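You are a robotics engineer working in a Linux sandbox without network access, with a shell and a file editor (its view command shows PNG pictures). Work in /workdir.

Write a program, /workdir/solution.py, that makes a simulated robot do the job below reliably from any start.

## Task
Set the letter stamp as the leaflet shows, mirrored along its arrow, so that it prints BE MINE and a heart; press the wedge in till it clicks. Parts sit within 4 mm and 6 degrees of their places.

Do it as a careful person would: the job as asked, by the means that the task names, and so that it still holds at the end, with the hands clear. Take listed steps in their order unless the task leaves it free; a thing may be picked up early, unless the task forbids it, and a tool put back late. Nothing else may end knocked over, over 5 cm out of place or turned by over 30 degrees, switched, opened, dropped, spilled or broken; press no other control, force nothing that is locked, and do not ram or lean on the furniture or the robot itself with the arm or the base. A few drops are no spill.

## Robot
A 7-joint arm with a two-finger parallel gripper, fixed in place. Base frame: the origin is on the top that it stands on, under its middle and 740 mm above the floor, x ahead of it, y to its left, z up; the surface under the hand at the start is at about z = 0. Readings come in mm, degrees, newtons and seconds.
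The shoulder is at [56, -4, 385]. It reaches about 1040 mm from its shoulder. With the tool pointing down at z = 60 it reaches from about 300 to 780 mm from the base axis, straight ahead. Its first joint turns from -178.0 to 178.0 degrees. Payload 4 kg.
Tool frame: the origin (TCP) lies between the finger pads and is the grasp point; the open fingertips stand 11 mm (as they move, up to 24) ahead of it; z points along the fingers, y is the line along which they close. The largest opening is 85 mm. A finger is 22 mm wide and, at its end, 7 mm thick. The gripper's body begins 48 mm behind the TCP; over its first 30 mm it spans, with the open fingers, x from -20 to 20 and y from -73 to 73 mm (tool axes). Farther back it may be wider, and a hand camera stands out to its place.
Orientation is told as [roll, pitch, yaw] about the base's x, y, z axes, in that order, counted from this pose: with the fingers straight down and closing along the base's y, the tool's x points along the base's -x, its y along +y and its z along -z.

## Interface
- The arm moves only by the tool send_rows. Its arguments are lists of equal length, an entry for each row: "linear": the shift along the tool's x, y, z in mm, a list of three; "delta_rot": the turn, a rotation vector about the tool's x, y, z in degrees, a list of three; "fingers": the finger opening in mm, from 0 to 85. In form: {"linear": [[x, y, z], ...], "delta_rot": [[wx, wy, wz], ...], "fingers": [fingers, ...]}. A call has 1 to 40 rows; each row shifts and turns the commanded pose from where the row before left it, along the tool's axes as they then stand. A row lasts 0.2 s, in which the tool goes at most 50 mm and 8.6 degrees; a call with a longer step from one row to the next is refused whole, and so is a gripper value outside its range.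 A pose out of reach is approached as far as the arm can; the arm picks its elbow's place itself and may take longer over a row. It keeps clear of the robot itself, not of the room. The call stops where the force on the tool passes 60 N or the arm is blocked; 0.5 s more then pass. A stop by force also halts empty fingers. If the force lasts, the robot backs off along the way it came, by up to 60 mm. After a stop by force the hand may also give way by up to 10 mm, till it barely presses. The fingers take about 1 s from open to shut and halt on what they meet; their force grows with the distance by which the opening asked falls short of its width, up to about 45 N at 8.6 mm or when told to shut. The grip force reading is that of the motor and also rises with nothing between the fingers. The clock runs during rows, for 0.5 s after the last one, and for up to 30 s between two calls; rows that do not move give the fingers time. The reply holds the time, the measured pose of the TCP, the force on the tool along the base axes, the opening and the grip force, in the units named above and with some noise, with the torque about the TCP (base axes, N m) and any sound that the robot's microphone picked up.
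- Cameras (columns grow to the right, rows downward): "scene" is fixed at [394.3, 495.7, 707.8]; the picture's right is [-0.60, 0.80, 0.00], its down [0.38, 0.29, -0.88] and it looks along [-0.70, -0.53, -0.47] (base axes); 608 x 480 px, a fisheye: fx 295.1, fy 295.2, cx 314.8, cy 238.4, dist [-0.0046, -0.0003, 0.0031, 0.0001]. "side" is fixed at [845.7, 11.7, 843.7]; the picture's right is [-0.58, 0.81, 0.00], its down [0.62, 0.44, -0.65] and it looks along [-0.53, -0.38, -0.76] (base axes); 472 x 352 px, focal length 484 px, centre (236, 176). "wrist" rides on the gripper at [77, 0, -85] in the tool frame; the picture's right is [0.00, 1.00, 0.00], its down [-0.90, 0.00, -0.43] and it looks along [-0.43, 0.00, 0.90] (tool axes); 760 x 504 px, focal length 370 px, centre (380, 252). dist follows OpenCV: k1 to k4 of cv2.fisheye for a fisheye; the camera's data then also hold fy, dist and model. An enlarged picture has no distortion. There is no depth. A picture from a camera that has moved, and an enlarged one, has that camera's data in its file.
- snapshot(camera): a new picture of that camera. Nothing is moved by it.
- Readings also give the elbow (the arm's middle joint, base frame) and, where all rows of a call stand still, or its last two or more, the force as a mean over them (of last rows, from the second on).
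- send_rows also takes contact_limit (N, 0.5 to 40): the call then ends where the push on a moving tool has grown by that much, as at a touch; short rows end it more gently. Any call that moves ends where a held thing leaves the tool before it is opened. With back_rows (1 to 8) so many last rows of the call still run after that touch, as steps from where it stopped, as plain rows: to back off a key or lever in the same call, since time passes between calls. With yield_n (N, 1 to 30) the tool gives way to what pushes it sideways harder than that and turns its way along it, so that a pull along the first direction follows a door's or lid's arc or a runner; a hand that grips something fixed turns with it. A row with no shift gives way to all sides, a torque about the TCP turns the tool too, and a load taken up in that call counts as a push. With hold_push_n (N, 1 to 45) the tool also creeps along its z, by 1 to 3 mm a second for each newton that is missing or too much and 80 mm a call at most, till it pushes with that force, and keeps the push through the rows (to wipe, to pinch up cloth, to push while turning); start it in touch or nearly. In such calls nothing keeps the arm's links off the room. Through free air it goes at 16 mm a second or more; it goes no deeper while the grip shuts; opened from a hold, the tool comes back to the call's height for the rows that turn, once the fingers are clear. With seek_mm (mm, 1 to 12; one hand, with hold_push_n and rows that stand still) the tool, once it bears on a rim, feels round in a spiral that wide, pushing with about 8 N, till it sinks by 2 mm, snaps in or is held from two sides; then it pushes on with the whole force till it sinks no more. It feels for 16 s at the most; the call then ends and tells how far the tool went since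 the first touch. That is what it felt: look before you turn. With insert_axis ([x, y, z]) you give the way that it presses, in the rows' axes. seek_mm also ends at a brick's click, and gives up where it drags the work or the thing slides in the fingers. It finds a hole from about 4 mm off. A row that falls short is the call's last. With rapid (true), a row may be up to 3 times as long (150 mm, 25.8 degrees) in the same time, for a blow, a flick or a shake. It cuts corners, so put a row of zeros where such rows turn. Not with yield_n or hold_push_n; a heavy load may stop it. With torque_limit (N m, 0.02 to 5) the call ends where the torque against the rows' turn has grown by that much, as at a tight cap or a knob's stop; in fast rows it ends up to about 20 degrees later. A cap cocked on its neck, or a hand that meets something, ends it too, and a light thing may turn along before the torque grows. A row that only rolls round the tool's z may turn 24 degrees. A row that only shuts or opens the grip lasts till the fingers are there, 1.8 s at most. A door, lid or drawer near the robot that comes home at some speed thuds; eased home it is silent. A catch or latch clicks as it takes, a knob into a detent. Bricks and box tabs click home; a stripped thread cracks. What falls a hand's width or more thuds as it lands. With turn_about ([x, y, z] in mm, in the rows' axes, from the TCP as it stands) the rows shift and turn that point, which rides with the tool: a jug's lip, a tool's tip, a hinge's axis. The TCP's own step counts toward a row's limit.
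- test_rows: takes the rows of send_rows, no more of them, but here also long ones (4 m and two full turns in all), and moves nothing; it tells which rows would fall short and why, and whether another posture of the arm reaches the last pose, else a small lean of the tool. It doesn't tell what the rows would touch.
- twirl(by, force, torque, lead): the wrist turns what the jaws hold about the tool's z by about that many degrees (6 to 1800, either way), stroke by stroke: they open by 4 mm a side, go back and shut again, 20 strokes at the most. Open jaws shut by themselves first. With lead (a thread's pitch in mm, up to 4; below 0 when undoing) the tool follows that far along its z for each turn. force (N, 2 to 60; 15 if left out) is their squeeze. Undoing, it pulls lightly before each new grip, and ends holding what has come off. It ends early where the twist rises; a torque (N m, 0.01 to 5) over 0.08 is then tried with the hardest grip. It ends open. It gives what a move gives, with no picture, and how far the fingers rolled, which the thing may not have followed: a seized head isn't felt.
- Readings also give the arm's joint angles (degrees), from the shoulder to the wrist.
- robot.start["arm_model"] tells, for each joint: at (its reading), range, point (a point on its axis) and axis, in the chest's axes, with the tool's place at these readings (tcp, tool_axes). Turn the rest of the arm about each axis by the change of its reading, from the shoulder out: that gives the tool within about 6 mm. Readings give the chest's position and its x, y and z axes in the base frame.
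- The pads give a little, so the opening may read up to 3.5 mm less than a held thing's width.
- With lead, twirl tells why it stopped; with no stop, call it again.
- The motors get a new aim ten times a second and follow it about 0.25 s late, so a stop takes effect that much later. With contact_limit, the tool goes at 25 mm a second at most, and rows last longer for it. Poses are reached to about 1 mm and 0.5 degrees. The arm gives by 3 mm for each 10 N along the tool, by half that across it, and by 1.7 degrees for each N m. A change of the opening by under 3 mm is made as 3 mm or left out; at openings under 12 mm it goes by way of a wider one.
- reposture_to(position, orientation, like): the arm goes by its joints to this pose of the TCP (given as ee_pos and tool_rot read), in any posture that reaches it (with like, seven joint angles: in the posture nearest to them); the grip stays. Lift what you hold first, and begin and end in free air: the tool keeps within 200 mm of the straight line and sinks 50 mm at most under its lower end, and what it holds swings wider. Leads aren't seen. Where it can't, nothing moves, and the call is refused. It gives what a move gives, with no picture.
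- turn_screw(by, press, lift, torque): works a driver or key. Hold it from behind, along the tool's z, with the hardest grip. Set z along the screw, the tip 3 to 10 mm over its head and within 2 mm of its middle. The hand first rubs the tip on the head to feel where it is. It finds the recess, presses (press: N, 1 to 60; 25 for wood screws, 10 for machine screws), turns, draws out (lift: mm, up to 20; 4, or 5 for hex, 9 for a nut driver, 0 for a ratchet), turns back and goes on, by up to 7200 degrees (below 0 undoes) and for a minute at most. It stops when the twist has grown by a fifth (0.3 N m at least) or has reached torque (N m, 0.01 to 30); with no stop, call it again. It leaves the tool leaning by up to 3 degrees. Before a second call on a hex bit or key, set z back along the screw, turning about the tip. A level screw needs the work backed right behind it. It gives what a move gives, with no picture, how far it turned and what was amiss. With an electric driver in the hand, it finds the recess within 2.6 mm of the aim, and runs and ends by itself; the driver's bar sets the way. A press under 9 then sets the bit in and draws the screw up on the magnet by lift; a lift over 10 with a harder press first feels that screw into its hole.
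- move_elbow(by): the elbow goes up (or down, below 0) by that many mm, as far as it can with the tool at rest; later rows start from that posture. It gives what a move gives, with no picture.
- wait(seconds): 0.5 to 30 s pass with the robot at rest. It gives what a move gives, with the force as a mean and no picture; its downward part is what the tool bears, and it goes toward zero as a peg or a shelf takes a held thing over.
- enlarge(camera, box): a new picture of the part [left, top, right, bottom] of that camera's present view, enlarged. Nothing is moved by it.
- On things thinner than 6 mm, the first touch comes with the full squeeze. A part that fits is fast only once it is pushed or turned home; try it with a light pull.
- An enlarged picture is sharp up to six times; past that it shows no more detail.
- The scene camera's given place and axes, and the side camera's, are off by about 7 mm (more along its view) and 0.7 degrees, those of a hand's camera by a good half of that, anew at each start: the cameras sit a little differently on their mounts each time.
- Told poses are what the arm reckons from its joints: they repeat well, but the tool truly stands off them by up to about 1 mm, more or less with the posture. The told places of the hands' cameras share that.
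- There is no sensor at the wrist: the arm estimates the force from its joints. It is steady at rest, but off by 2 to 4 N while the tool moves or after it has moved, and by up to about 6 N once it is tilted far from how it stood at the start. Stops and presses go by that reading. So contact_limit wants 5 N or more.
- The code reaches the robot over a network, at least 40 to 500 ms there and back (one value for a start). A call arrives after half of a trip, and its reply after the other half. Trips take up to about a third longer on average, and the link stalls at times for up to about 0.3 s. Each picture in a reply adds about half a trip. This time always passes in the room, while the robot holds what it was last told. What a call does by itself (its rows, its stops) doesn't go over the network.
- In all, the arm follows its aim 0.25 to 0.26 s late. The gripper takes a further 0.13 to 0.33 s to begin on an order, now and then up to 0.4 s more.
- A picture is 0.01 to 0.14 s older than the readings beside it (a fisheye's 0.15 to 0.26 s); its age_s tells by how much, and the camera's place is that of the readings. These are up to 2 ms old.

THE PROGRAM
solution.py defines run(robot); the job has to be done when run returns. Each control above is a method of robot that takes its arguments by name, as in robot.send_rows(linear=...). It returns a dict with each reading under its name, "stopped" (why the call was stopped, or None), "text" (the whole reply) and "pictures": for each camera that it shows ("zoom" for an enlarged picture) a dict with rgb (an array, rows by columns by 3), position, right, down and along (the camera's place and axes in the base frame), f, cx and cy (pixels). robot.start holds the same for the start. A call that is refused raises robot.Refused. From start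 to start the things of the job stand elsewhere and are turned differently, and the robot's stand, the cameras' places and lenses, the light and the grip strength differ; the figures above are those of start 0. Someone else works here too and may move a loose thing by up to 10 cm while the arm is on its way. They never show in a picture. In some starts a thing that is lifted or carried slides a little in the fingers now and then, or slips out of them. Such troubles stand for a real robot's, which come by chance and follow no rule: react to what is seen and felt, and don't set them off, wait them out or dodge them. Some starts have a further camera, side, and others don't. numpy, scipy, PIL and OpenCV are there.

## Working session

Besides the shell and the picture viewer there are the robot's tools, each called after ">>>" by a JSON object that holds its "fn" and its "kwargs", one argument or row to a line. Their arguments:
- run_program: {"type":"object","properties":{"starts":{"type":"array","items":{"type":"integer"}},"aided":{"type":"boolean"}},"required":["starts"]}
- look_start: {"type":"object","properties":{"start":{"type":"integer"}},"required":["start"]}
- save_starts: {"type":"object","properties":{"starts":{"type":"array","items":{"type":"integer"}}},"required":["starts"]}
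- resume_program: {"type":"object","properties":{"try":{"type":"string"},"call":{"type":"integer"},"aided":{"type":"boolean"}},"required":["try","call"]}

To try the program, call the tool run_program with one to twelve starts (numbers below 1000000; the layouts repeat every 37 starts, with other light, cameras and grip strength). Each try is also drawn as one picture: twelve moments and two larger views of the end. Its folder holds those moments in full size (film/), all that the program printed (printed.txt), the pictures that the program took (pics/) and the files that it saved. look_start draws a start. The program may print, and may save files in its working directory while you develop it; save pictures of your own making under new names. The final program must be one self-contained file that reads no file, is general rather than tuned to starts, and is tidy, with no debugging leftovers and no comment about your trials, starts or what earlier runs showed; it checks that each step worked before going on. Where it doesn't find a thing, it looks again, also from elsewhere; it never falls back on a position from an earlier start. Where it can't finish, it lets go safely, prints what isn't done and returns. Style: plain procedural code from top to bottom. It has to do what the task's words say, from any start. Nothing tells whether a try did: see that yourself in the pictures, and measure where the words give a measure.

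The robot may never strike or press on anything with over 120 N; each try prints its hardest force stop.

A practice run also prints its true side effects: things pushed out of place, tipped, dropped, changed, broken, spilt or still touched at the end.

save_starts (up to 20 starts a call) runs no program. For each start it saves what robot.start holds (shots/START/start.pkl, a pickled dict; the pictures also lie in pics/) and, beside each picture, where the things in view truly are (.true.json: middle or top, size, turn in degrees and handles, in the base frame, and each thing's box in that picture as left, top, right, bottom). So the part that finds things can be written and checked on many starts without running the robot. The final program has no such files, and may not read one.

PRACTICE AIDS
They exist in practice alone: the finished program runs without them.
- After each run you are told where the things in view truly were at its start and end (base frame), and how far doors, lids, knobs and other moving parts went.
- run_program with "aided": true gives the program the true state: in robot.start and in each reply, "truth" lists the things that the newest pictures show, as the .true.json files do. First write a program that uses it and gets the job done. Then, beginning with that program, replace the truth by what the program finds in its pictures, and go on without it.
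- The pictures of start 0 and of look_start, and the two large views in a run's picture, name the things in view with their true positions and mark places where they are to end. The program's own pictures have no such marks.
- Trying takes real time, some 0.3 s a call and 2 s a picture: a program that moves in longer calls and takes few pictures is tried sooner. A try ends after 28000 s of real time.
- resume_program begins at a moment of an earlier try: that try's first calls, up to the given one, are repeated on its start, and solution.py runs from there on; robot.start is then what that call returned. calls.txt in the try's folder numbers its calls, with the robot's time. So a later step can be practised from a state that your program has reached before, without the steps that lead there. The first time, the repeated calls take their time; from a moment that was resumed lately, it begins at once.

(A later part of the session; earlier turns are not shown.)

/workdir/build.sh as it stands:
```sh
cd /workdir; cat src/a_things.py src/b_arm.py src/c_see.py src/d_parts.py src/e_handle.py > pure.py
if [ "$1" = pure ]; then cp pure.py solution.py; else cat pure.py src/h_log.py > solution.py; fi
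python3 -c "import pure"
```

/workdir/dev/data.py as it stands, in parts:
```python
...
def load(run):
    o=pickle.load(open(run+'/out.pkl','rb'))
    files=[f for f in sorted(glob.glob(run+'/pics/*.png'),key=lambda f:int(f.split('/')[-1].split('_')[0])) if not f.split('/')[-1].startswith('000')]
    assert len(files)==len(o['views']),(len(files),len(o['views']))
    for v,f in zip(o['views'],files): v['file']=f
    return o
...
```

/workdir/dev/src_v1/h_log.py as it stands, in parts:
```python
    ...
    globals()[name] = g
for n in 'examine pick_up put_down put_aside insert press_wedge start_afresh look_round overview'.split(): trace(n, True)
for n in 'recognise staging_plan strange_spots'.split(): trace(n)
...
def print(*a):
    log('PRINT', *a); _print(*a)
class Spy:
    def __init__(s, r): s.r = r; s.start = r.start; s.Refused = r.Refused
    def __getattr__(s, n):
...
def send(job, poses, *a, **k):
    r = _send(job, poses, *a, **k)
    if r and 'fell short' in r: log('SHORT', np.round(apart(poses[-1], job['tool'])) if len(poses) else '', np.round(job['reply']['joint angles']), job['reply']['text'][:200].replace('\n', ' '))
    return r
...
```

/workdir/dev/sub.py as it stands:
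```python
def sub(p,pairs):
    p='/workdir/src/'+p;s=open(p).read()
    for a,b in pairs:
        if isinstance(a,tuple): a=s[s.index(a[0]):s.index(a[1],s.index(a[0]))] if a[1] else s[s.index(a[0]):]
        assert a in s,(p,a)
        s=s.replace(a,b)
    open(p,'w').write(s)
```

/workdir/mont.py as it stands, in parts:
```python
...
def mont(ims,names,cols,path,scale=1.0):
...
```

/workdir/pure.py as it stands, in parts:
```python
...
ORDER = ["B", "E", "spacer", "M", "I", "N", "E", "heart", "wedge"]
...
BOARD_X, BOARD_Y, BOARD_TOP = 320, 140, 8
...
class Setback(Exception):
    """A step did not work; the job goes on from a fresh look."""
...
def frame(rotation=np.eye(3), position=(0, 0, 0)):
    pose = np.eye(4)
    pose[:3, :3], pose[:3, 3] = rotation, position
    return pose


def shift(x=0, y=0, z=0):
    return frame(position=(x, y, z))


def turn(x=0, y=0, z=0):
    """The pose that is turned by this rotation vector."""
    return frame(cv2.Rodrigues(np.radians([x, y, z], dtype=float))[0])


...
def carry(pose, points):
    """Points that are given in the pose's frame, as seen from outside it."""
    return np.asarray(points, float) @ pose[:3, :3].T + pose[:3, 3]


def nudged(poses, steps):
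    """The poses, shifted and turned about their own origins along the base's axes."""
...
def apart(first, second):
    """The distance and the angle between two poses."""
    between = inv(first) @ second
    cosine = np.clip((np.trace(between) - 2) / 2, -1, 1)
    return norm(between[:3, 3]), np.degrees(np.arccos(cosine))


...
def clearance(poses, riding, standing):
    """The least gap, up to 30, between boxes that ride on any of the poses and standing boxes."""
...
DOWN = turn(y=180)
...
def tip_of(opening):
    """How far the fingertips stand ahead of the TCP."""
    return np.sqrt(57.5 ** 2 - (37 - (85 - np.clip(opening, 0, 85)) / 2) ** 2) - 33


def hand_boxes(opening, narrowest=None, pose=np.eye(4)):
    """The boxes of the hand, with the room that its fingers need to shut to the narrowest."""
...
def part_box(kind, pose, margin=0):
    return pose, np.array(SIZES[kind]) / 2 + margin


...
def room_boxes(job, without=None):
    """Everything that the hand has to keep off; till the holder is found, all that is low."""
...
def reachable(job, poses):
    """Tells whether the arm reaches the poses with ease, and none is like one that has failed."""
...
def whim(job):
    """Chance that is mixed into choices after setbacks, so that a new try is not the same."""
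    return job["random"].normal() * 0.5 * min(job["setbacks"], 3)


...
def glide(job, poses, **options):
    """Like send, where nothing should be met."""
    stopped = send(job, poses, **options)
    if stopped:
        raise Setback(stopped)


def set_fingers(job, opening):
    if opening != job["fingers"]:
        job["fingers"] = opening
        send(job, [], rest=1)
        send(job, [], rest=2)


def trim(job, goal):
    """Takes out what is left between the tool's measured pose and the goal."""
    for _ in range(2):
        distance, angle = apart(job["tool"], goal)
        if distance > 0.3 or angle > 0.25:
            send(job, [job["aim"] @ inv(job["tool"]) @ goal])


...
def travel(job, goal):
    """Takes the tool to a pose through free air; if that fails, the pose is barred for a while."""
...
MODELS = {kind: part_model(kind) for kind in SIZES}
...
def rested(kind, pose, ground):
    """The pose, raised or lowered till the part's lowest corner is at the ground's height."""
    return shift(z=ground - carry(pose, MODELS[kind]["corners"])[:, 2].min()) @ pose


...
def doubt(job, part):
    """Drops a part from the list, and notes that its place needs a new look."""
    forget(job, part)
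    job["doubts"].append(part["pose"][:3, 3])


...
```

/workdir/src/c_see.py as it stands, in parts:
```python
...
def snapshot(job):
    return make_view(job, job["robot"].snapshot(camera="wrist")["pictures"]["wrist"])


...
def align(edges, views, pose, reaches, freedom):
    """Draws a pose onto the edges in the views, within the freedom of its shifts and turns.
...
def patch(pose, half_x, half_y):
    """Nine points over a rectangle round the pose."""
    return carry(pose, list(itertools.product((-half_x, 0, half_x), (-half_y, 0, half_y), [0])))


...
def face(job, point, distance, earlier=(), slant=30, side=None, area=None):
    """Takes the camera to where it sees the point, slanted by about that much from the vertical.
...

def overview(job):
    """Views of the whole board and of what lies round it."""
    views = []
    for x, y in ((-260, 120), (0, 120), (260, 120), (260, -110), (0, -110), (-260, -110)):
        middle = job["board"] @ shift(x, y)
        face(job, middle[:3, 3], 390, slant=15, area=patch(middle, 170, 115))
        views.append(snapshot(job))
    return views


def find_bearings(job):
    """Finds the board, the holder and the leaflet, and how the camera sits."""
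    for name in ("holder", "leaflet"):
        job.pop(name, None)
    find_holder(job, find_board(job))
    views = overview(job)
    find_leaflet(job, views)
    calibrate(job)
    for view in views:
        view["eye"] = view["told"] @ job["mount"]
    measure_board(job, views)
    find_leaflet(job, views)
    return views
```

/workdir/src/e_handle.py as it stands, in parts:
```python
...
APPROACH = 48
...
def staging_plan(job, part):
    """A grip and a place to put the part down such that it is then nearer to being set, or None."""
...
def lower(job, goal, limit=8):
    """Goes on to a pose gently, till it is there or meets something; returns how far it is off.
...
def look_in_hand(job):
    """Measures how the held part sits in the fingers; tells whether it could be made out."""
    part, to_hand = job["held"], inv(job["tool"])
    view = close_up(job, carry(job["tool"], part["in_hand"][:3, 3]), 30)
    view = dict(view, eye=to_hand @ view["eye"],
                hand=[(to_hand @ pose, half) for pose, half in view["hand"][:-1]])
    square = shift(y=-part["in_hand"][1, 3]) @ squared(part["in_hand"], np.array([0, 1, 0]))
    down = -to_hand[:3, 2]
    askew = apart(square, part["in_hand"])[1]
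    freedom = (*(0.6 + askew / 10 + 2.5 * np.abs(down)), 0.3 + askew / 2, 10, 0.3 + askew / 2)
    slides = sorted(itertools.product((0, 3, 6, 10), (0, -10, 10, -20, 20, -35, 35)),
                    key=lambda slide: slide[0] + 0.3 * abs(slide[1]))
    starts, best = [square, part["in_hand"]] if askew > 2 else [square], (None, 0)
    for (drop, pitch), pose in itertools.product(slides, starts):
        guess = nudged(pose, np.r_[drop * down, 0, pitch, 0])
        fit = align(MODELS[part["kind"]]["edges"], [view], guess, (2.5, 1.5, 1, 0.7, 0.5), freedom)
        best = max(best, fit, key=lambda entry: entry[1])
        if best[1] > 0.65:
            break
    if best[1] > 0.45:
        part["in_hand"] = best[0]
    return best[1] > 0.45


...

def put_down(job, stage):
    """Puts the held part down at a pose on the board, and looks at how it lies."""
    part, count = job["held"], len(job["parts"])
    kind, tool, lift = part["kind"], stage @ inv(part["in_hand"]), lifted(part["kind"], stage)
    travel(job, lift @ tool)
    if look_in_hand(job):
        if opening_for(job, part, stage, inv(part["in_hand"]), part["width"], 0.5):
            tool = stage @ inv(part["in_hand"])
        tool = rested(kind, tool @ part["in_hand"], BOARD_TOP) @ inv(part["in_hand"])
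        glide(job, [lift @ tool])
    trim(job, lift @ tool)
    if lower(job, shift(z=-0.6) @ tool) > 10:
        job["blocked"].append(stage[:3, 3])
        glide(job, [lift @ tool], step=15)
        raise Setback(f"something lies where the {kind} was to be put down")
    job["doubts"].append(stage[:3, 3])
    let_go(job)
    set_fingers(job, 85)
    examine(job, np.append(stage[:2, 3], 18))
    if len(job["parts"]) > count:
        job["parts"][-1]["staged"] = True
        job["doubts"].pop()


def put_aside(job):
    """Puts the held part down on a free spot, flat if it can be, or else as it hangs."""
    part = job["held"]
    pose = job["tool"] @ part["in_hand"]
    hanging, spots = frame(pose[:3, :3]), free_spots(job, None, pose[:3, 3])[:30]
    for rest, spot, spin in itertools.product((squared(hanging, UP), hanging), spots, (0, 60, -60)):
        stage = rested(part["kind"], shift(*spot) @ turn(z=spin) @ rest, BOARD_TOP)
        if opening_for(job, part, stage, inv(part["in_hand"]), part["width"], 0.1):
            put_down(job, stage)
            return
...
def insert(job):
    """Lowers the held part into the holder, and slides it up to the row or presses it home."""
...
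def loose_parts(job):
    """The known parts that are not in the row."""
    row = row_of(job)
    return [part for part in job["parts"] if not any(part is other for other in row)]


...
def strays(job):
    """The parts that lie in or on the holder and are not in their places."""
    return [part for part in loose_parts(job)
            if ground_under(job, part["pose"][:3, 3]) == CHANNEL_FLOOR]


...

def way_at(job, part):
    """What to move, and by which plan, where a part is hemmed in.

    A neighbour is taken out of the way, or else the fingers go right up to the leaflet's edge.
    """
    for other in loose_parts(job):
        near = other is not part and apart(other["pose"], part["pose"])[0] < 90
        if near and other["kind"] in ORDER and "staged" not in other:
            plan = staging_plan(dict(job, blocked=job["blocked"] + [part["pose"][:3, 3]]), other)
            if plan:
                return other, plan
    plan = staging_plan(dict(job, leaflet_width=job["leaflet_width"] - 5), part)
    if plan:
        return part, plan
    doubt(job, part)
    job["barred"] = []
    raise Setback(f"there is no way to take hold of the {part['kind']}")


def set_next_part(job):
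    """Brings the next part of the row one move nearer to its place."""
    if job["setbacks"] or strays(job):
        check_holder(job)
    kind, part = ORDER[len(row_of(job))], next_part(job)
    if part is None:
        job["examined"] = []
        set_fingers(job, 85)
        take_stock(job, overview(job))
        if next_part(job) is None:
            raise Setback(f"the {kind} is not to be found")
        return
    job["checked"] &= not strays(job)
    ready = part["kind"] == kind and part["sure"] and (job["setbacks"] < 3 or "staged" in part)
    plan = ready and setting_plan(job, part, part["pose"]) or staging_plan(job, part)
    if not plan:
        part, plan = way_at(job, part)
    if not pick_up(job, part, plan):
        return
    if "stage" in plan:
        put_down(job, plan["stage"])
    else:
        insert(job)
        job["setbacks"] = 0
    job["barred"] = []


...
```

View /workdir/runs/031_start27/film.png

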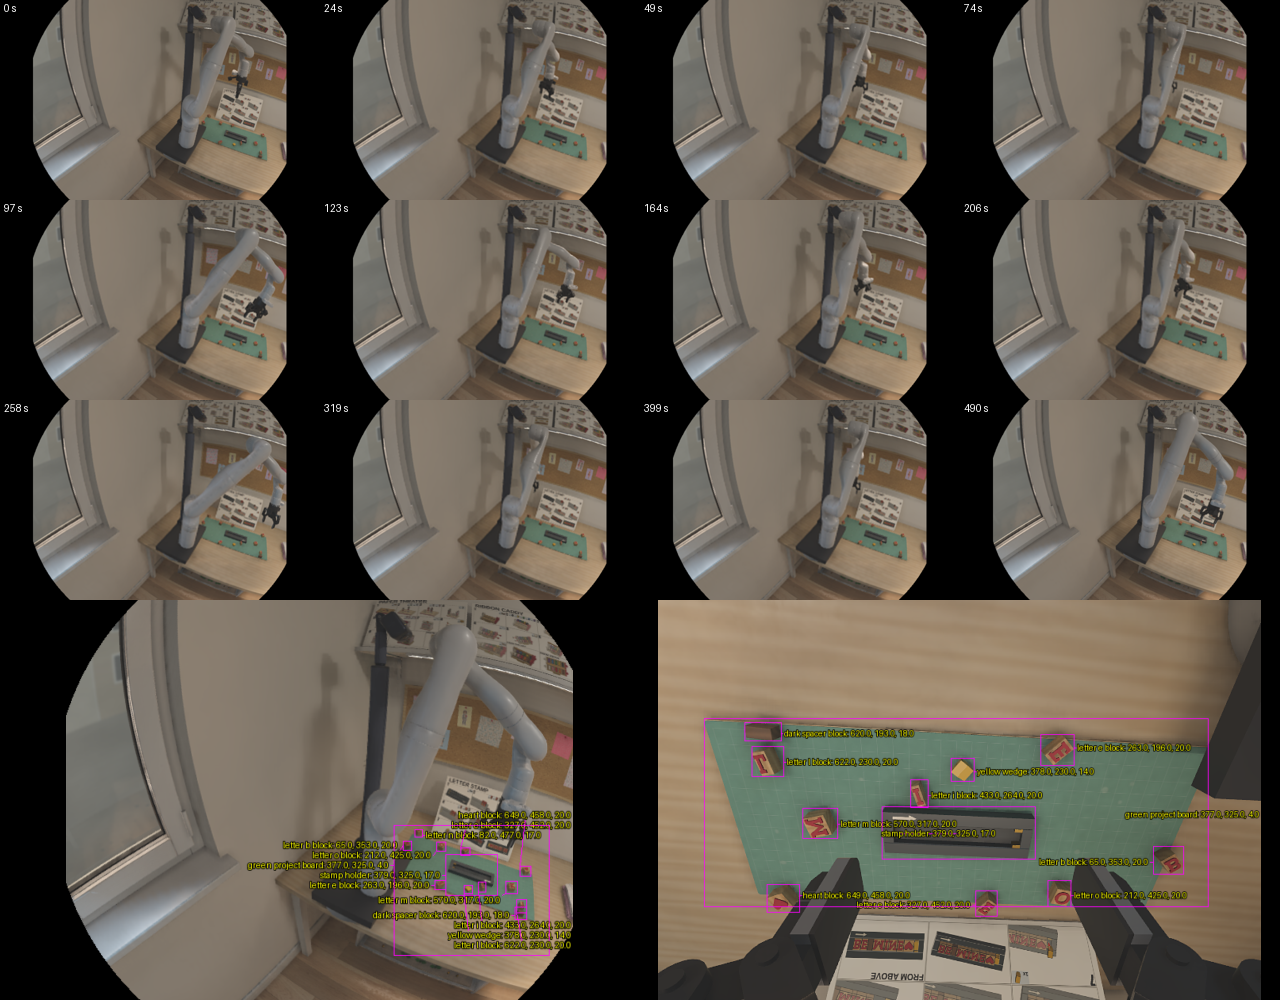

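View /workdir/runs/031_start35/film.png

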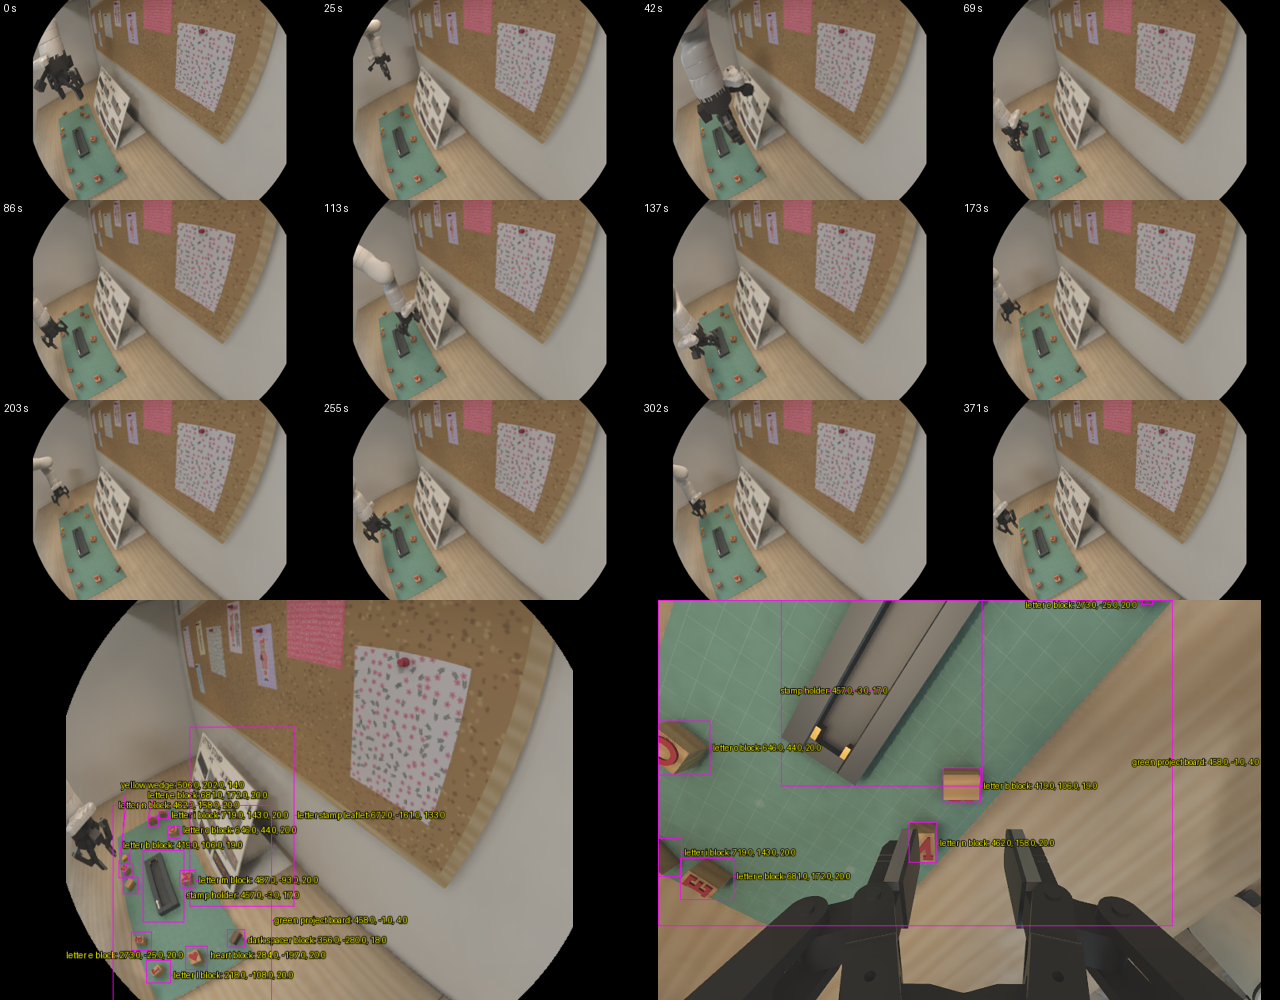

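```bash
cd /workdir; ls runs/031_start35/pics | tail -20; ls runs/031_start35/film; cat mont.py; grep -v fit_level runs/031_start35/log.txt | cut -c1-200 | sed -n '1,/pick_up/p' | grep -v "> examine" | cut -c1-130
```

```text
216_wrist.json
216_wrist.png
223_zoom.json
223_zoom.png
227_zoom.json
227_zoom.png
233_zoom.json
233_zoom.png
234_wrist.json
234_wrist.png
249_zoom.json
249_zoom.png
258_zoom.json
258_zoom.png
268_zoom.json
268_zoom.png
279_zoom.json
279_zoom.png
288_zoom.json
288_zoom.png
00_0s.png
01_25s.png
02_42s.png
03_69s.png
04_86s.png
05_113s.png
06_137s.png
07_173s.png
08_203s.png
09_255s.png
10_302s.png
11_371s.png
import cv2,numpy as np,pickle,sys
def mont(ims,names,cols,path,scale=1.0):
    I=[]
    for im,n in zip(ims,names):
        im=np.ascontiguousarray(im[...,::-1]) 
        if scale!=1: im=cv2.resize(im,None,fx=scale,fy=scale,interpolation=cv2.INTER_AREA)
        cv2.putText(im,str(n),(5,18),0,.6,(0,255,255),1,cv2.LINE_AA); I.append(im)
    h=max(i.shape[0] for i in I); w=max(i.shape[1] for i in I)
    I=[cv2.copyMakeBorder(i,0,h-i.shape[0],0,w-i.shape[1],0) for i in I]
    while len(I)%cols: I.append(I[0]*0)
    cv2.imwrite(path,np.vstack([np.hstack(I[i:i+cols]) for i in range(0,len(I),cols)]))
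   0.0 #0  LOOP
   0.0 #0  > start_afresh 
  14.0 #9   POSTURE [-35.  19. -46. 108.  16.  59. 108.]
  16.9 #10   elbow [-35.  19. -46. 108.  16.  59. 108.] [-28.  17. -36. 108.  11.  58. 112.] [-0.1  0.2  0. ]
  21.8 #14   > overview 
  35.7 #24    POSTURE [ -6.  28.  45. 101. -22.  60.  38.]
  66.0 #45   fit_holder 0.87
  70.0 #48   fit_holder 0.92
  73.1 #51   fit_holder 0.91
  78.3 #55   fit_holder 0.92
  84.2 #59   fit_holder 0.95
  87.5 #62   fit_holder 0.95
  93.4 #66   fit_holder 0.86
  93.4 #66   strange_spots [[44.2 86.1 15. ] | [260.2  16.1  15. ] | [-347.8  -75.8   15. ]]
 117.2 #79    recognise [M@[43.  84.7 19.9] y156.5 t0.8 f0.82 c2002 m2.36 | M@[43.1 84.7 19.8] y-23.6 t0.8 f0.65 c1630 m1.90]
 126.1 #86    recognise [spacer@[267.2 125.   18.5] y-151.3 t1.2 f0.80 c383 m2.15 | spacer@[267.2 125.   18.5] y28.7 t178.9 f0.80 
 134.5 #93    recognise [heart@[260.   14.8  20.3] y85.5 t0.7 f0.82 c1820 m2.34 | heart@[261.3  15.3  19.6] y175.5 t6.4 f0.40 c136
 156.8 #106    recognise [E@[ 146.3 -114.2   20.1] y155.5 t1.1 f0.85 c1202 m2.24 | E@[ 146.3 -114.3   20.1] y-24.5 t1.1 f0.66 c106
 166.8 #114    recognise [N@[-117.3 -110.1   20. ] y126.6 t1.6 f0.79 c1593 m2.38 | N@[-117.2 -110.1   19.9] y-53.3 t1.7 f0.68 c153
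 185.9 #126    recognise [wedge@[-179.3 -110.2   14.3] y97.9 t91.2 f0.75 c406 m2.19 | wedge@[-179.3 -110.2   14.3] y-79.6 t91.3 f0
 201.0 #141    recognise [I@[-288.8   82.4   19.9] y-31.3 t1.2 f0.88 c765 m2.39 | I@[-288.8   82.4   19.9] y148.7 t1.2 f0.88 c764 
 220.2 #154    recognise [B@[-349.2  -78.1   10. ] y-138.0 t88.0 f0.68 c792 m2.13 | B@[-349.2  -78.1   10. ] y-107.8 t88.2 f0.65 c
 227.3 #158    recognise [B@[-349.2  -78.    10.1] y-142.5 t88.0 f0.69 c911 m2.11 | B@[-349.1  -78.    10.1] y39.2 t87.8 f0.57 c87
 236.1 #164    recognise [O@[-167.1  100.1   19.8] y-10.1 t1.4 f0.75 c1557 m2.25 | O@[-167.1  100.1   19.8] y169.9 t1.4 f0.75 c155
 251.6 #174    recognise [L@[242.6 -95.2  20. ] y12.1 t0.2 f0.83 c965 m2.32 | E@[243.8 -95.1  20.2] y11.9 t2.4 f0.54 c779 m1.75 | 
 251.6 #174  LOOP
 251.6 #174  LOOP
 251.6 #174  staging_plan plan w30 o40 stage [-235.8  -56.8   18.5] y0.0 t90.0
 251.6 #174  > pick_up  B@[-349.2  -78.    10.5] y-144.4 t90.0 plan w30 o40 stage [-235.8  -56.8   18.5] y0.0 t90.0
```

```bash
cd /workdir; python3 - <<'E'
from mont import *
from PIL import Image
n=['223_zoom','233_zoom','234_wrist','249_zoom','258_zoom','268_zoom']
mont([np.array(Image.open('runs/031_start35/pics/%s.png'%x).convert('RGB')) for x in n],n,3,'pics/m.png',.6)
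import pickle,pure as P
o=pickle.load(open('runs/031_start35/out.pkl','rb'))
np.set_printoptions(precision=2,suppress=True)
for v in o['views'][-6:]:
    j=pickle.loads(v['state']); print(v['call'],v['tool'][:3,3],v['tool'][:3,2],v['reply']['joint angles'],v['reply']['wrist_force'],v['reply']['opening'], j['held'] and (j['held']['in_hand'][:3]).ravel())
E
```

```text
201 [648.9 298.9  76.1] [-0. -0. -1.] [32.9, 68.1, 16.1, 53.0, -17.0, 60.9, -115.5] [-0.1, 2.0, 1.6] 40.3 None
214 [582.8 203.5  80.2] [ 0.  0. -1.] [28.5, 56.1, 13.2, 82.0, -16.0, 43.7, -106.6] [0.8, 1.6, 0.9] 30.1 [-0.   -0.   -1.   -0.    0.    1.    0.    0.    1.    0.    0.   17.79]
223 [584.8 125.5  79.8] [ 0.01  0.05 -1.  ] [17.8, 53.7, 10.3, 88.1, -17.6, 39.0, -95.2] [-0.1, 0.8, 1.6] 30.1 [ 0.05 -0.   -1.   -0.35  0.    1.   -0.   -0.    1.   -0.    0.05 17.1 ]
232 [589.   -6.   80.9] [ 0.    0.05 -1.  ] [3.3, 53.0, 9.6, 89.7, -16.9, 38.8, -81.3] [0.6, 0.8, 1.7] 30.1 [-0.53 -0.   -0.85  0.16  0.    1.   -0.    0.05  0.85 -0.   -0.53 13.95]
242 [519.5 141.7  77.3] [-0.   -0.04 -1.  ] [28.3, 50.6, 15.9, 99.3, -18.8, 33.4, -99.4] [1.1, -0.1, 1.0] 30.1 [-0.59 -0.   -0.81  0.4   0.    1.   -0.   -0.07  0.81 -0.   -0.59 10.97]
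251 [416.5  92.1  76.4] [-0.   -0.04 -1.  ] [24.4, 43.9, 11.7, 121.7, -21.6, 16.8, -92.3] [1.1, 0.6, 1.0] 30.1 [-0.61 -0.   -0.79  0.5  -0.    1.   -0.    0.03  0.79 -0.   -0.61  9.17]
```

View /workdir/pics/m.png

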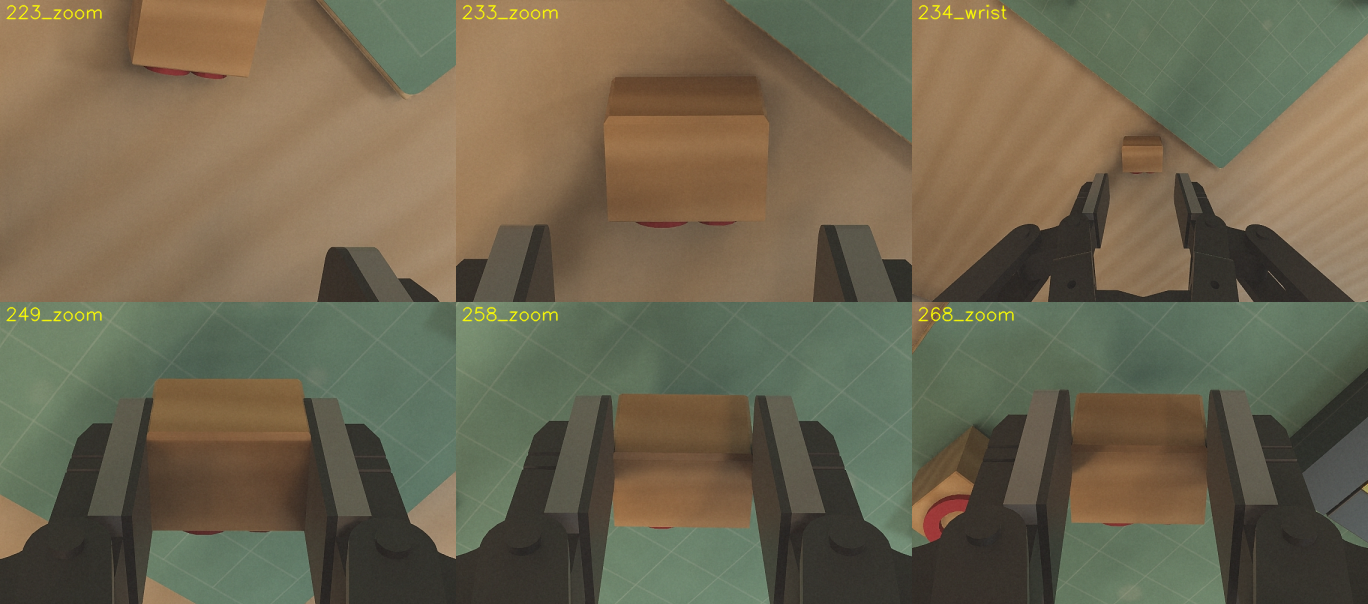

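```bash
cd /workdir; grep -v fit_level runs/031_start29/log.txt | cut -c1-220 | sed -n '/TEST HOLDER/,$p' | grep -vE "LOOP|fit_holder|POSTURE|strange" | tail -62 | head -50; echo;  grep -v fit_level runs/031_start5/log.txt | cut -c1-220 | sed -n '/TEST DROP spacer/,$p' | grep -vE "LOOP|fit_holder|POSTURE|strange" | head -48
```

```text
1471.0 #916    recognise [I@[-6.4  5.5 31.5] y30.9 t59.6 f0.71 c625 m2.35 | E@[-4.3  6.8 29.1] y-148.5 t60.0 f0.64 c569 m2.14 | E@[-4.1  6.7 29. ] y31.9 t60.0 f0.58 c542 m2.00]
1488.3 #925  track_holder 0.89
1488.3 #925  staging_plan None
1488.3 #925  staging_plan plan w18 o34 stage [-164.5  -39.7   20. ] y-48.3 t0.0
1488.3 #925  > pick_up  E@[-40.4 -70.1  20. ] y-48.3 t0.0 plan w18 o34 stage [-164.5  -39.7   20. ] y-48.3 t0.0
1529.2 #936   lower 0.9 [0.1, -2.3, 0.7] None
1536.1 #941  > put_down  [-164.5  -39.7   20. ] y-48.3 t0.0
1538.9 #944   in hand True [0.2 0.  1. ] [ 0.  -1.1 -0. ] 0.77 18.0
1543.1 #948   STOP stopped in row 13: the force on the tool changed by  [-1.0, -0.5, 1.8] 18.0
1546.5 #948   lower 2.0 [-1.0, -0.5, 1.8] stopped in row 13: the force on the tool changed by as much as was asked; the commanded pose now lies on the row's line, as far along as the tool got
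1554.6 #954   > examine  [-164.5  -39.7   18. ]
1564.4 #961    recognise [E@[-165.   -39.8   20.5] y-48.2 t1.4 f0.87 c1132 m2.31 | E@[-165.   -39.8   20.4] y131.9 t1.2 f0.64 c982 m1.90 | B@[-165.2  -40.    20.3] y-46.2 t6.5 f0.41 c1000 m1.69]
1574.9 #967  track_holder 0.90
1574.9 #967  staging_plan None
1574.9 #967  staging_plan None
1574.9 #967  PRINT Setback: there is no way to take hold of the I
1574.9 #967  > look_round  [-6.   5.3 31.5]
1608.9 #971   > examine  [-12.6   4.3  15. ]
1632.4 #984    recognise [I@[-6.1  5.1 31.1] y-149.6 t59.0 f0.83 c684 m2.37 | I@[-6.1  5.1 31.1] y30.4 t59.0 f0.83 c681 m2.37 | I@[-6.1  5.1 31.1] y30.4 t59.0 f0.83 c681 m2.36]
1637.8 #988  track_holder 0.88
1637.8 #988  staging_plan None
1637.8 #988  staging_plan None
1637.8 #988  PRINT Setback: there is no way to take hold of the I
1637.8 #988  > look_round  [-6.3  5.3 31.1]
1670.9 #991   > examine  [-8.8  2.5 15. ]
1691.5 #1004    recognise [I@[-6.5  5.2 31.5] y31.5 t60.0 f0.78 c490 m2.42 | I@[-7.9  5.9 30.3] y32.3 t119.5 f0.89 c394 m2.21 | L@[-4.6  4.8 29.9] y42.7 t56.9 f0.44 c382 m1.72]
1709.6 #1013  track_holder 0.83
1709.6 #1013  staging_plan None
1709.6 #1013  staging_plan None
1709.6 #1013  PRINT Setback: there is no way to take hold of the I
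1709.6 #1013  > look_round  [-6.6  5.  31.5]
1750.2 #1020   > examine  [-8.9  2.3 15. ]
1759.5 #1028    recognise [E@[-7.7  5.5 30.4] y-136.2 t119.0 f0.52 c383 m1.89 | I@[-5.8  3.2 24.9] y61.5 t78.6 f0.41 c396 m1.83 | heart@[ 2.3  3.3 24.6] y-106.0 t18.9 f0.30 c423 m1.81]
1772.2 #1035    recognise [I@[-5.8  5.1 32.2] y-148.5 t59.9 f0.64 c381 m2.42 | I@[-6.1  5.2 31.1] y29.7 t58.6 f0.59 c380 m2.37 | I@[-5.8  4.9 31.7] y32.9 t62.8 f0.47 c347 m2.10]
1778.7 #1039  track_holder 0.91
1778.7 #1039  staging_plan None
1778.7 #1039  staging_plan None
1778.7 #1039  PRINT Setback: there is no way to take hold of the I
1778.7 #1039  > look_round  [-6.   5.5 32.2]
1812.5 #1043   > examine  [-9.1  4.7 15. ]
1820.3 #1049    recognise [I@[-6.6  5.6 31.6] y-149.9 t58.5 f0.84 c636 m2.48 | I@[-6.7  5.6 31.7] y30.1 t58.5 f0.84 c633 m2.48 | I@[-6.7  5.5 31.6] y30.0 t58.5 f0.84 c631 m2.47]
1825.4 #1053  track_holder 0.88
1825.4 #1053  staging_plan None
1825.4 #1053  staging_plan None
1825.4 #1053  PRINT Setback: there is no way to take hold of the I
1825.4 #1053  > look_round  [-6.5  5.3 31.6]
1868.2 #1060   > examine  [-15.    6.4  15. ]
1889.5 #1072    recognise [I@[-7.8  5.9 30.3] y30.1 t121.3 f0.83 c633 m2.46 | L@[-6.2  6.7 28.9] y30.6 t120.9 f0.73 c582 m2.23 | I@[-6.5  6.3 31.4] y-29.1 t91.9 f0.42 c560 m1.86]
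1896.2 #1076    recognise [I@[-6.4  5.3 31.1] y-149.4 t59.1 f0.74 c556 m2.39 | I@[-7.8  5.9 30.2] y-149.5 t121.0 f0.85 c491 m2.31 | I@[-7.8  5.9 30.3] y-149.5 t121.0 f0.85 c490 m2.30]
1901.1 #1079  track_holder 0.92

 690.6 #473   PRINT Setback: TEST DROP spacer [-13.2  -1.1   7.8]
 694.7 #475   ! insert the spacer slipped out of the fingers
 694.7 #475  PRINT Setback: the spacer slipped out of the fingers
 694.7 #475  > look_round  [24.6 -0.5  0. ]
 703.2 #481   > examine  [32.1  0.4 15. ]
 711.9 #489    recognise [spacer@[35.6  4.5 26.6] y-90.3 t87.6 f0.79 c538 m2.29 | spacer@[35.9  4.7 27. ] y-90.5 t87.6 f0.72 c545 m2.24 | spacer@[35.2  4.8 28.6] y-50.5 t80.7 f0.35 c521 m1.80]
 716.4 #493  track_holder 0.93
 716.4 #493  staging_plan None
 716.4 #493  staging_plan None
 716.4 #493  PRINT Setback: there is no way to take hold of the spacer
 716.4 #493  > look_round  [36.   4.5 26.6]
 749.5 #496   > examine  [34.5  0.4 15. ]
 764.4 #506    recognise [spacer@[35.6  4.3 27. ] y88.9 t87.2 f0.74 c410 m2.19 | spacer@[36.6  4.2 27.1] y96.2 t89.6 f0.65 c415 m2.11 | spacer@[36.3  4.5 27.4] y-101.6 t96.2 f0.58 c427 m2.08]
 770.2 #510  track_holder 0.95
 770.2 #510  staging_plan None
 770.2 #510  staging_plan None
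 770.2 #510  PRINT Setback: there is no way to take hold of the spacer
 770.2 #510  > look_round  [35.4  4.  27. ]
 807.2 #516   > examine  [34.3 10.2 15. ]
 814.9 #523    recognise [spacer@[35.8  4.  27. ] y82.2 t85.1 f0.73 c472 m2.18 | spacer@[35.8  4.  26.9] y-97.6 t94.7 f0.73 c471 m2.18 | spacer@[35.8  4.  27. ] y82.5 t85.2 f0.72 c471 m2.18]
 814.9 #523   > examine  [-105.8  144.1   15. ]
 818.8 #527   > examine  [-143.8  146.1   15. ]
 825.8 #533  track_holder 0.86
 825.8 #533  staging_plan None
 825.8 #533  staging_plan None
 825.8 #533  PRINT Setback: there is no way to take hold of the spacer
 825.8 #533  > look_round  [35.5  4.3 27. ]
 860.5 #537   > examine  [36.   2.5 15. ]
 866.9 #543    recognise [spacer@[35.2  4.3 27.2] y-95.1 t86.0 f0.79 c553 m2.22 | spacer@[35.2  4.3 27.2] y84.9 t94.0 f0.78 c553 m2.22 | spacer@[35.1  3.5 27.4] y84.8 t86.9 f0.58 c555 m2.03]
 870.4 #546  track_holder 0.90
 870.4 #546  staging_plan None
 870.4 #546  staging_plan None
 870.4 #546  PRINT Setback: there is no way to take hold of the spacer
 870.4 #546  > look_round  [35.1  4.1 27.2]
 909.0 #552   > examine  [33.9 -1.7 15. ]
 920.3 #561    recognise [spacer@[35.3  4.4 26.4] y86.6 t86.5 f0.78 c533 m2.24 | spacer@[35.3  4.4 26.4] y-93.4 t93.5 f0.78 c532 m2.24 | spacer@[35.3  4.4 26.4] y86.7 t93.4 f0.78 c532 m2.24]
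 932.5 #568  track_holder 0.97
 932.5 #568  staging_plan None
 932.5 #568  staging_plan None
 932.5 #568  PRINT Setback: there is no way to take hold of the spacer
 932.5 #568  > look_round  [35.2  4.4 26.4]
 968.1 #572   > examine  [27.9  4.4 15. ]
 984.3 #583    recognise [spacer@[35.3  4.3 26.9] y-96.1 t94.6 f0.75 c534 m2.35 | spacer@[35.3  4.3 26.9] y83.8 t94.6 f0.75 c534 m2.35 | spacer@[36.7  4.2 29.1] y68.7 t83.6 f0.37 c483 m1.82]
 984.3 #583   > examine  [-178.3  154.2   15. ]
 988.0 #586   > examine  [-206.3  154.2   15. ]
 992.8 #590   > examine  [-234.3  152.1   15. ]
 995.4 #593   > examine  [-262.3  160.1   15. ]
 998.6 #596   > examine  [-290.3  162.1   15. ]
```

```bash
cd /workdir; python3 - <<'E'
from mont import *
from PIL import Image
import glob
n=[]
for s in (29,5): n+=sorted(glob.glob('runs/031_start%d/pics/*_zoom.png'%s),key=lambda x:int(x.split('/')[-1].split('_')[0]))[-7:-1]
mont([np.array(Image.open(x).convert('RGB')) for x in n],[x[9:] for x in n],3,'pics/m.png',.6)
E
```

```text
(no output)
```

View /workdir/pics/m.png

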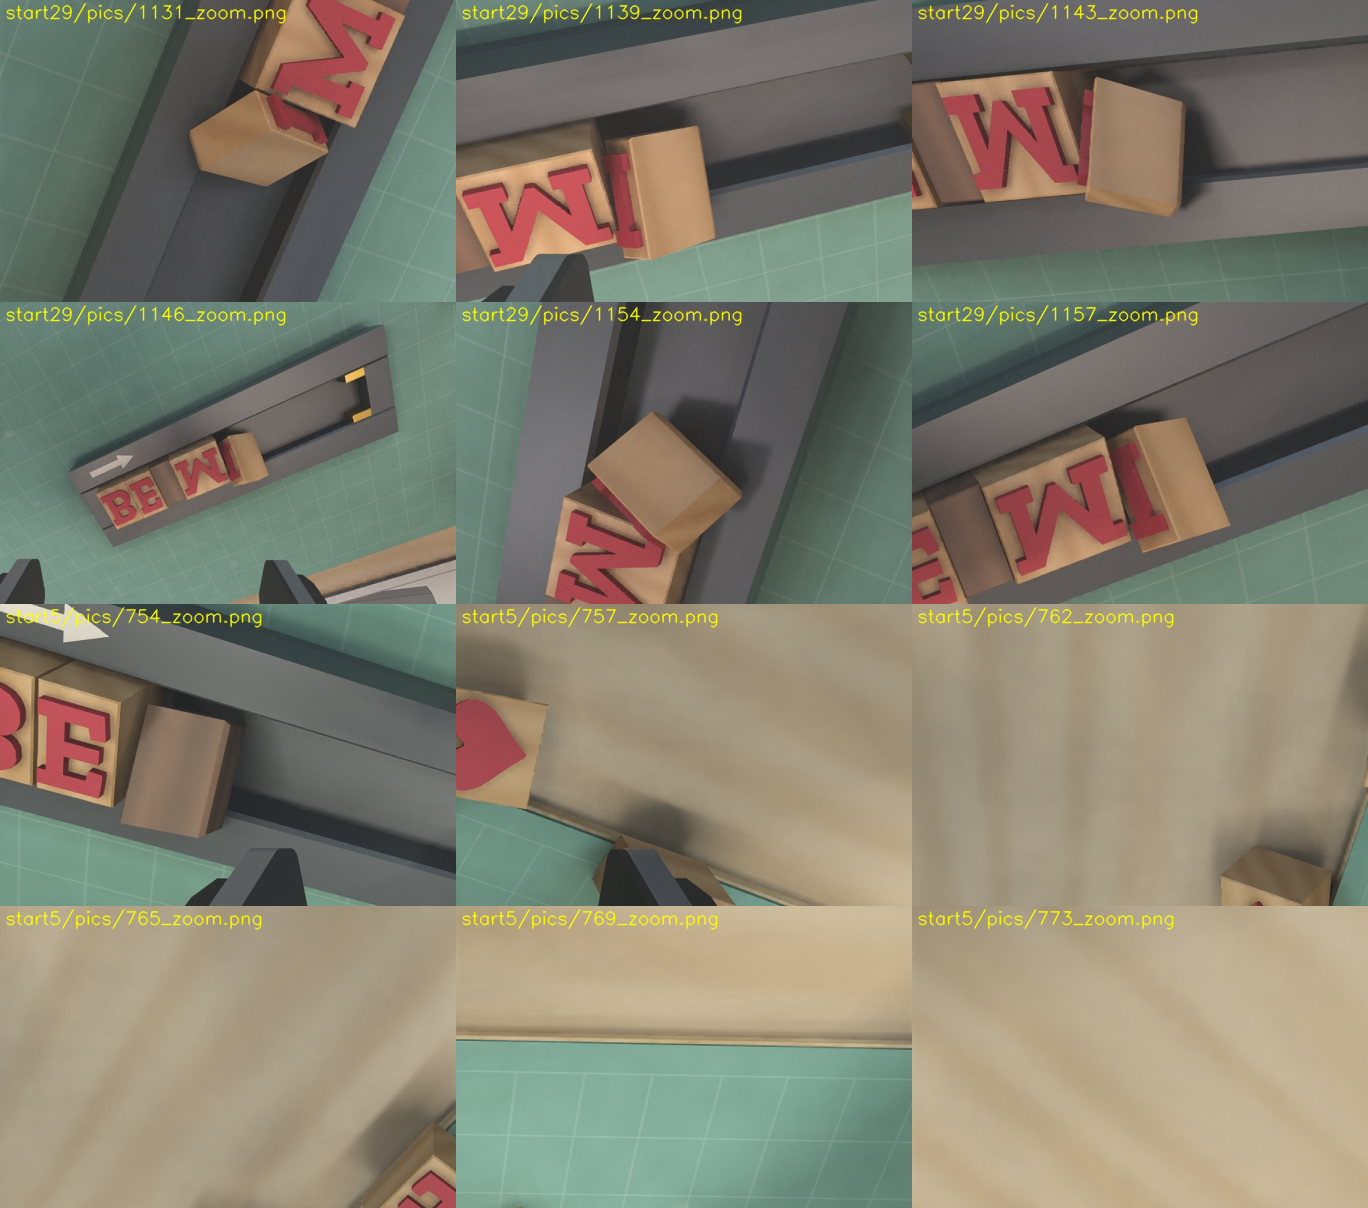

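```bash
cd /workdir; python3 - <<'E'
import sys; sys.path.insert(0,'dev')
from sub import sub
sub('h_log.py',[("def __init__(s, r): s.r = r;","def __init__(s, r): s.j = s.p = np.zeros(3); s.r = r;"),("'examine pick_up","'drag examine pick_up")])
sub('c_see.py',[
(('def overview(job):','def find_bearings'),'''def overview(job):
    """Views of the whole board and of what lies round it, as far as nothing stands over it."""
    views = []
    for x, y in ((-260, 120), (0, 120), (260, 120), (260, -110), (0, -110), (-260, -110)):
        for share in (1, 0.8, 0.6):
            middle = job["board"] @ shift(x * share, y * share)
            try:
                face(job, middle[:3, 3], 390, slant=15, area=patch(middle, 170, 115))
            except OutOfSight:
                continue
            views.append(snapshot(job))
            break
    if len(views) < 4:
        raise Setback("too little of the board is to be seen")
    return views


'''),
])
sub('e_handle.py',[
(('    slides = sorted(','    if best[1] > 0.45:'),'''    slides = itertools.product((0, 3, 6, 10, 14, 18, 22), (0, -10, 10, -20, 20, -35, 35))
    starts, best = [square, part["in_hand"]] if askew > 2 else [square], (None, 0)
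    for (drop, pitch), pose in itertools.product(slides, starts):
        guess = nudged(pose, np.r_[drop * down, 0, pitch, 0])
        fit = align(MODELS[part["kind"]]["edges"], [view], guess, (2.5, 1.5, 1, 0.7, 0.5), freedom)
        best = max(best, fit, key=lambda entry: entry[1])
        if best[1] > 0.65 and np.less(apart(best[0], pose), (2, 4)).all():
            break
'''),
('''    if lower(job, shift(z=-0.6) @ tool) > 10:
        job["blocked"].append(stage[:3, 3])
''','''    if lower(job, shift(z=-0.6) @ tool) > 10 and "balked" not in part:
        part["balked"] = True
        job["blocked"].append(stage[:3, 3])
'''),
('''    """Puts the held part down at a pose on the board, and looks at how it lies."""
''','''    """Puts the held part down at a pose on the board, and looks at how it lies.

    If it touches too early, another spot has to be tried; there it is let go where it touches.
    """
'''),
('''            put_down(job, stage)
            return
    raise Setback("there is no free spot on the board")
''','''            put_down(job, stage)
            return
    if not spots:
        raise Setback("there is no free spot on the board")
    put_down(job, rested(part["kind"], shift(*spots[0]) @ hanging, BOARD_TOP))


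def drag(job, part):
    """Draws a part toward free room, with the shut fingertips bearing lightly on its top."""
    kind, pose, axes = part["kind"], part["pose"], frame(job["holder"][:3, :3])
    corners, room = carry(pose, MODELS[kind]["corners"]), room_boxes(job, part)
    top = corners[corners[:, 2] > corners[:, 2].max() - 2.5].mean(0)
    options = []
    for heading in range(0, 360, 45):
        stroke = shift(*carry(axes @ turn(z=heading), (30, 0, 0)))
        free = clearance([shift(z=6) @ stroke], [part_box(kind, pose)], room) + 4 * whim(job)
        for spin, x, y in itertools.product(range(0, 360, 90), (0, -9, 9), (0, -5, 5)):
            tool = shift(*top) @ axes @ turn(z=spin) @ shift(x, y, tip_of(0)) @ DOWN
            way = [shift(z=30) @ tool, shift(z=-3) @ tool, shift(z=-3) @ stroke @ tool]
            if reachable(job, way) and clearance(way, hand_boxes(0), room) > 1:
                options.append((np.hypot(x, y) / 5 - free, tool, stroke))
    doubt(job, part)
    if not options:
        return
    _, tool, stroke = min(options, key=lambda option: option[0])
    set_fingers(job, 0)
    travel(job, shift(z=30) @ tool)
    trim(job, shift(z=30) @ tool)
    lower(job, shift(z=-5) @ tool, 6)
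    send(job, [shift(z=-1.5) @ job["aim"]])
    send(job, [stroke @ job["aim"]], step=4, contact_limit=15)
    glide(job, [shift(z=APPROACH) @ job["aim"]], step=15)
'''),
(('def way_at(job, part):','def set_next_part'),'''def way_at(job, part):
    """What to move, and by which plan, where a part on the board is hemmed in; or None.

    A neighbour is taken out of the way, or else the fingers go right up to the leaflet's edge.
    """
    for other in loose_parts(job):
        near = other is not part and apart(other["pose"], part["pose"])[0] < 90
        if near and other["kind"] in ORDER and "staged" not in other:
            plan = staging_plan(dict(job, blocked=job["blocked"] + [part["pose"][:3, 3]]), other)
            if plan:
                return other, plan
    return part, staging_plan(dict(job, leaflet_width=job["leaflet_width"] - 5), part)


'''),
('''    if not plan:
        part, plan = way_at(job, part)
''','''    if not plan and not strays(job):
        part, plan = way_at(job, part)
    if not plan or strays(job) and job["setbacks"] % 3 == 0 < job["setbacks"]:
        job["barred"] = []
        drag(job, part)
        raise Setback(f"there was no way to take hold of the {part['kind']}")
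'''),
])
E
sh build.sh; cat dev/replay.py; grep -n "LOOP" runs/031_start5/log.txt | sed -n '12,24p'; grep -B3 -m1 "staging_plan None" runs/031_start5/log.txt | cut -c1-100;  grep -B3 -m1 "staging_plan None" runs/031_start29/log.txt | cut -c1-100
```

```text
import sys,re,glob;sys.path.insert(0,'dev');sys.path.insert(0,'.')
from data import *
from pure import *
def replay(run,call):
    o=load('runs/'+run);V=o['views'];L=open('runs/'+run+'/log.txt').read().split('\n')
    c0=[int(l.split()[1][1:]) for l in L if '> examine' in l and int(l.split()[1][1:])<call][-1]
    vs=[full(v) for v in V if c0<v['call']<=call];job=pickle.loads(vs[-1]['state']);point=job['examined'][-1]
    for v in vs: add_evidence(job,v,point,screens_for(job))
    F=recognise(job,vs,point)
    print(run,call,len(vs),' | '.join('%s t%.0f f%.2f m%.2f'%(f['kind'],np.degrees(np.arccos(np.clip(f['pose'][2,2],-1,1))),f['found'],f['merit']) for f in F[:4]))
if __name__=='__main__':
    for a in sys.argv[1:]: r,c=a.split('#');replay(r,int(c))
152: 641.4 #442  LOOP
162: 694.7 #475  LOOP
167: 711.9 #489  LOOP
172: 716.4 #493  LOOP
177: 764.4 #506  LOOP
182: 770.2 #510  LOOP
189: 821.6 #530  LOOP
194: 825.8 #533  LOOP
199: 866.9 #543  LOOP
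204: 870.4 #546  LOOP
209: 920.3 #561  LOOP
214: 932.5 #568  LOOP
225:1009.4 #605  LOOP
 711.9 #489    recognise [spacer@[35.6  4.5 26.6] y-90.3 t87.6 f0.79 c538 m2.29 | spacer@[35.9  4.7 
 711.9 #489  LOOP
 716.4 #493  track_holder 0.93
 716.4 #493  staging_plan None
1471.0 #916    recognise [I@[-6.4  5.5 31.5] y30.9 t59.6 f0.71 c625 m2.35 | E@[-4.3  6.8 29.1] y-148
1471.0 #916  LOOP
1488.3 #925  track_holder 0.89
1488.3 #925  staging_plan None
```

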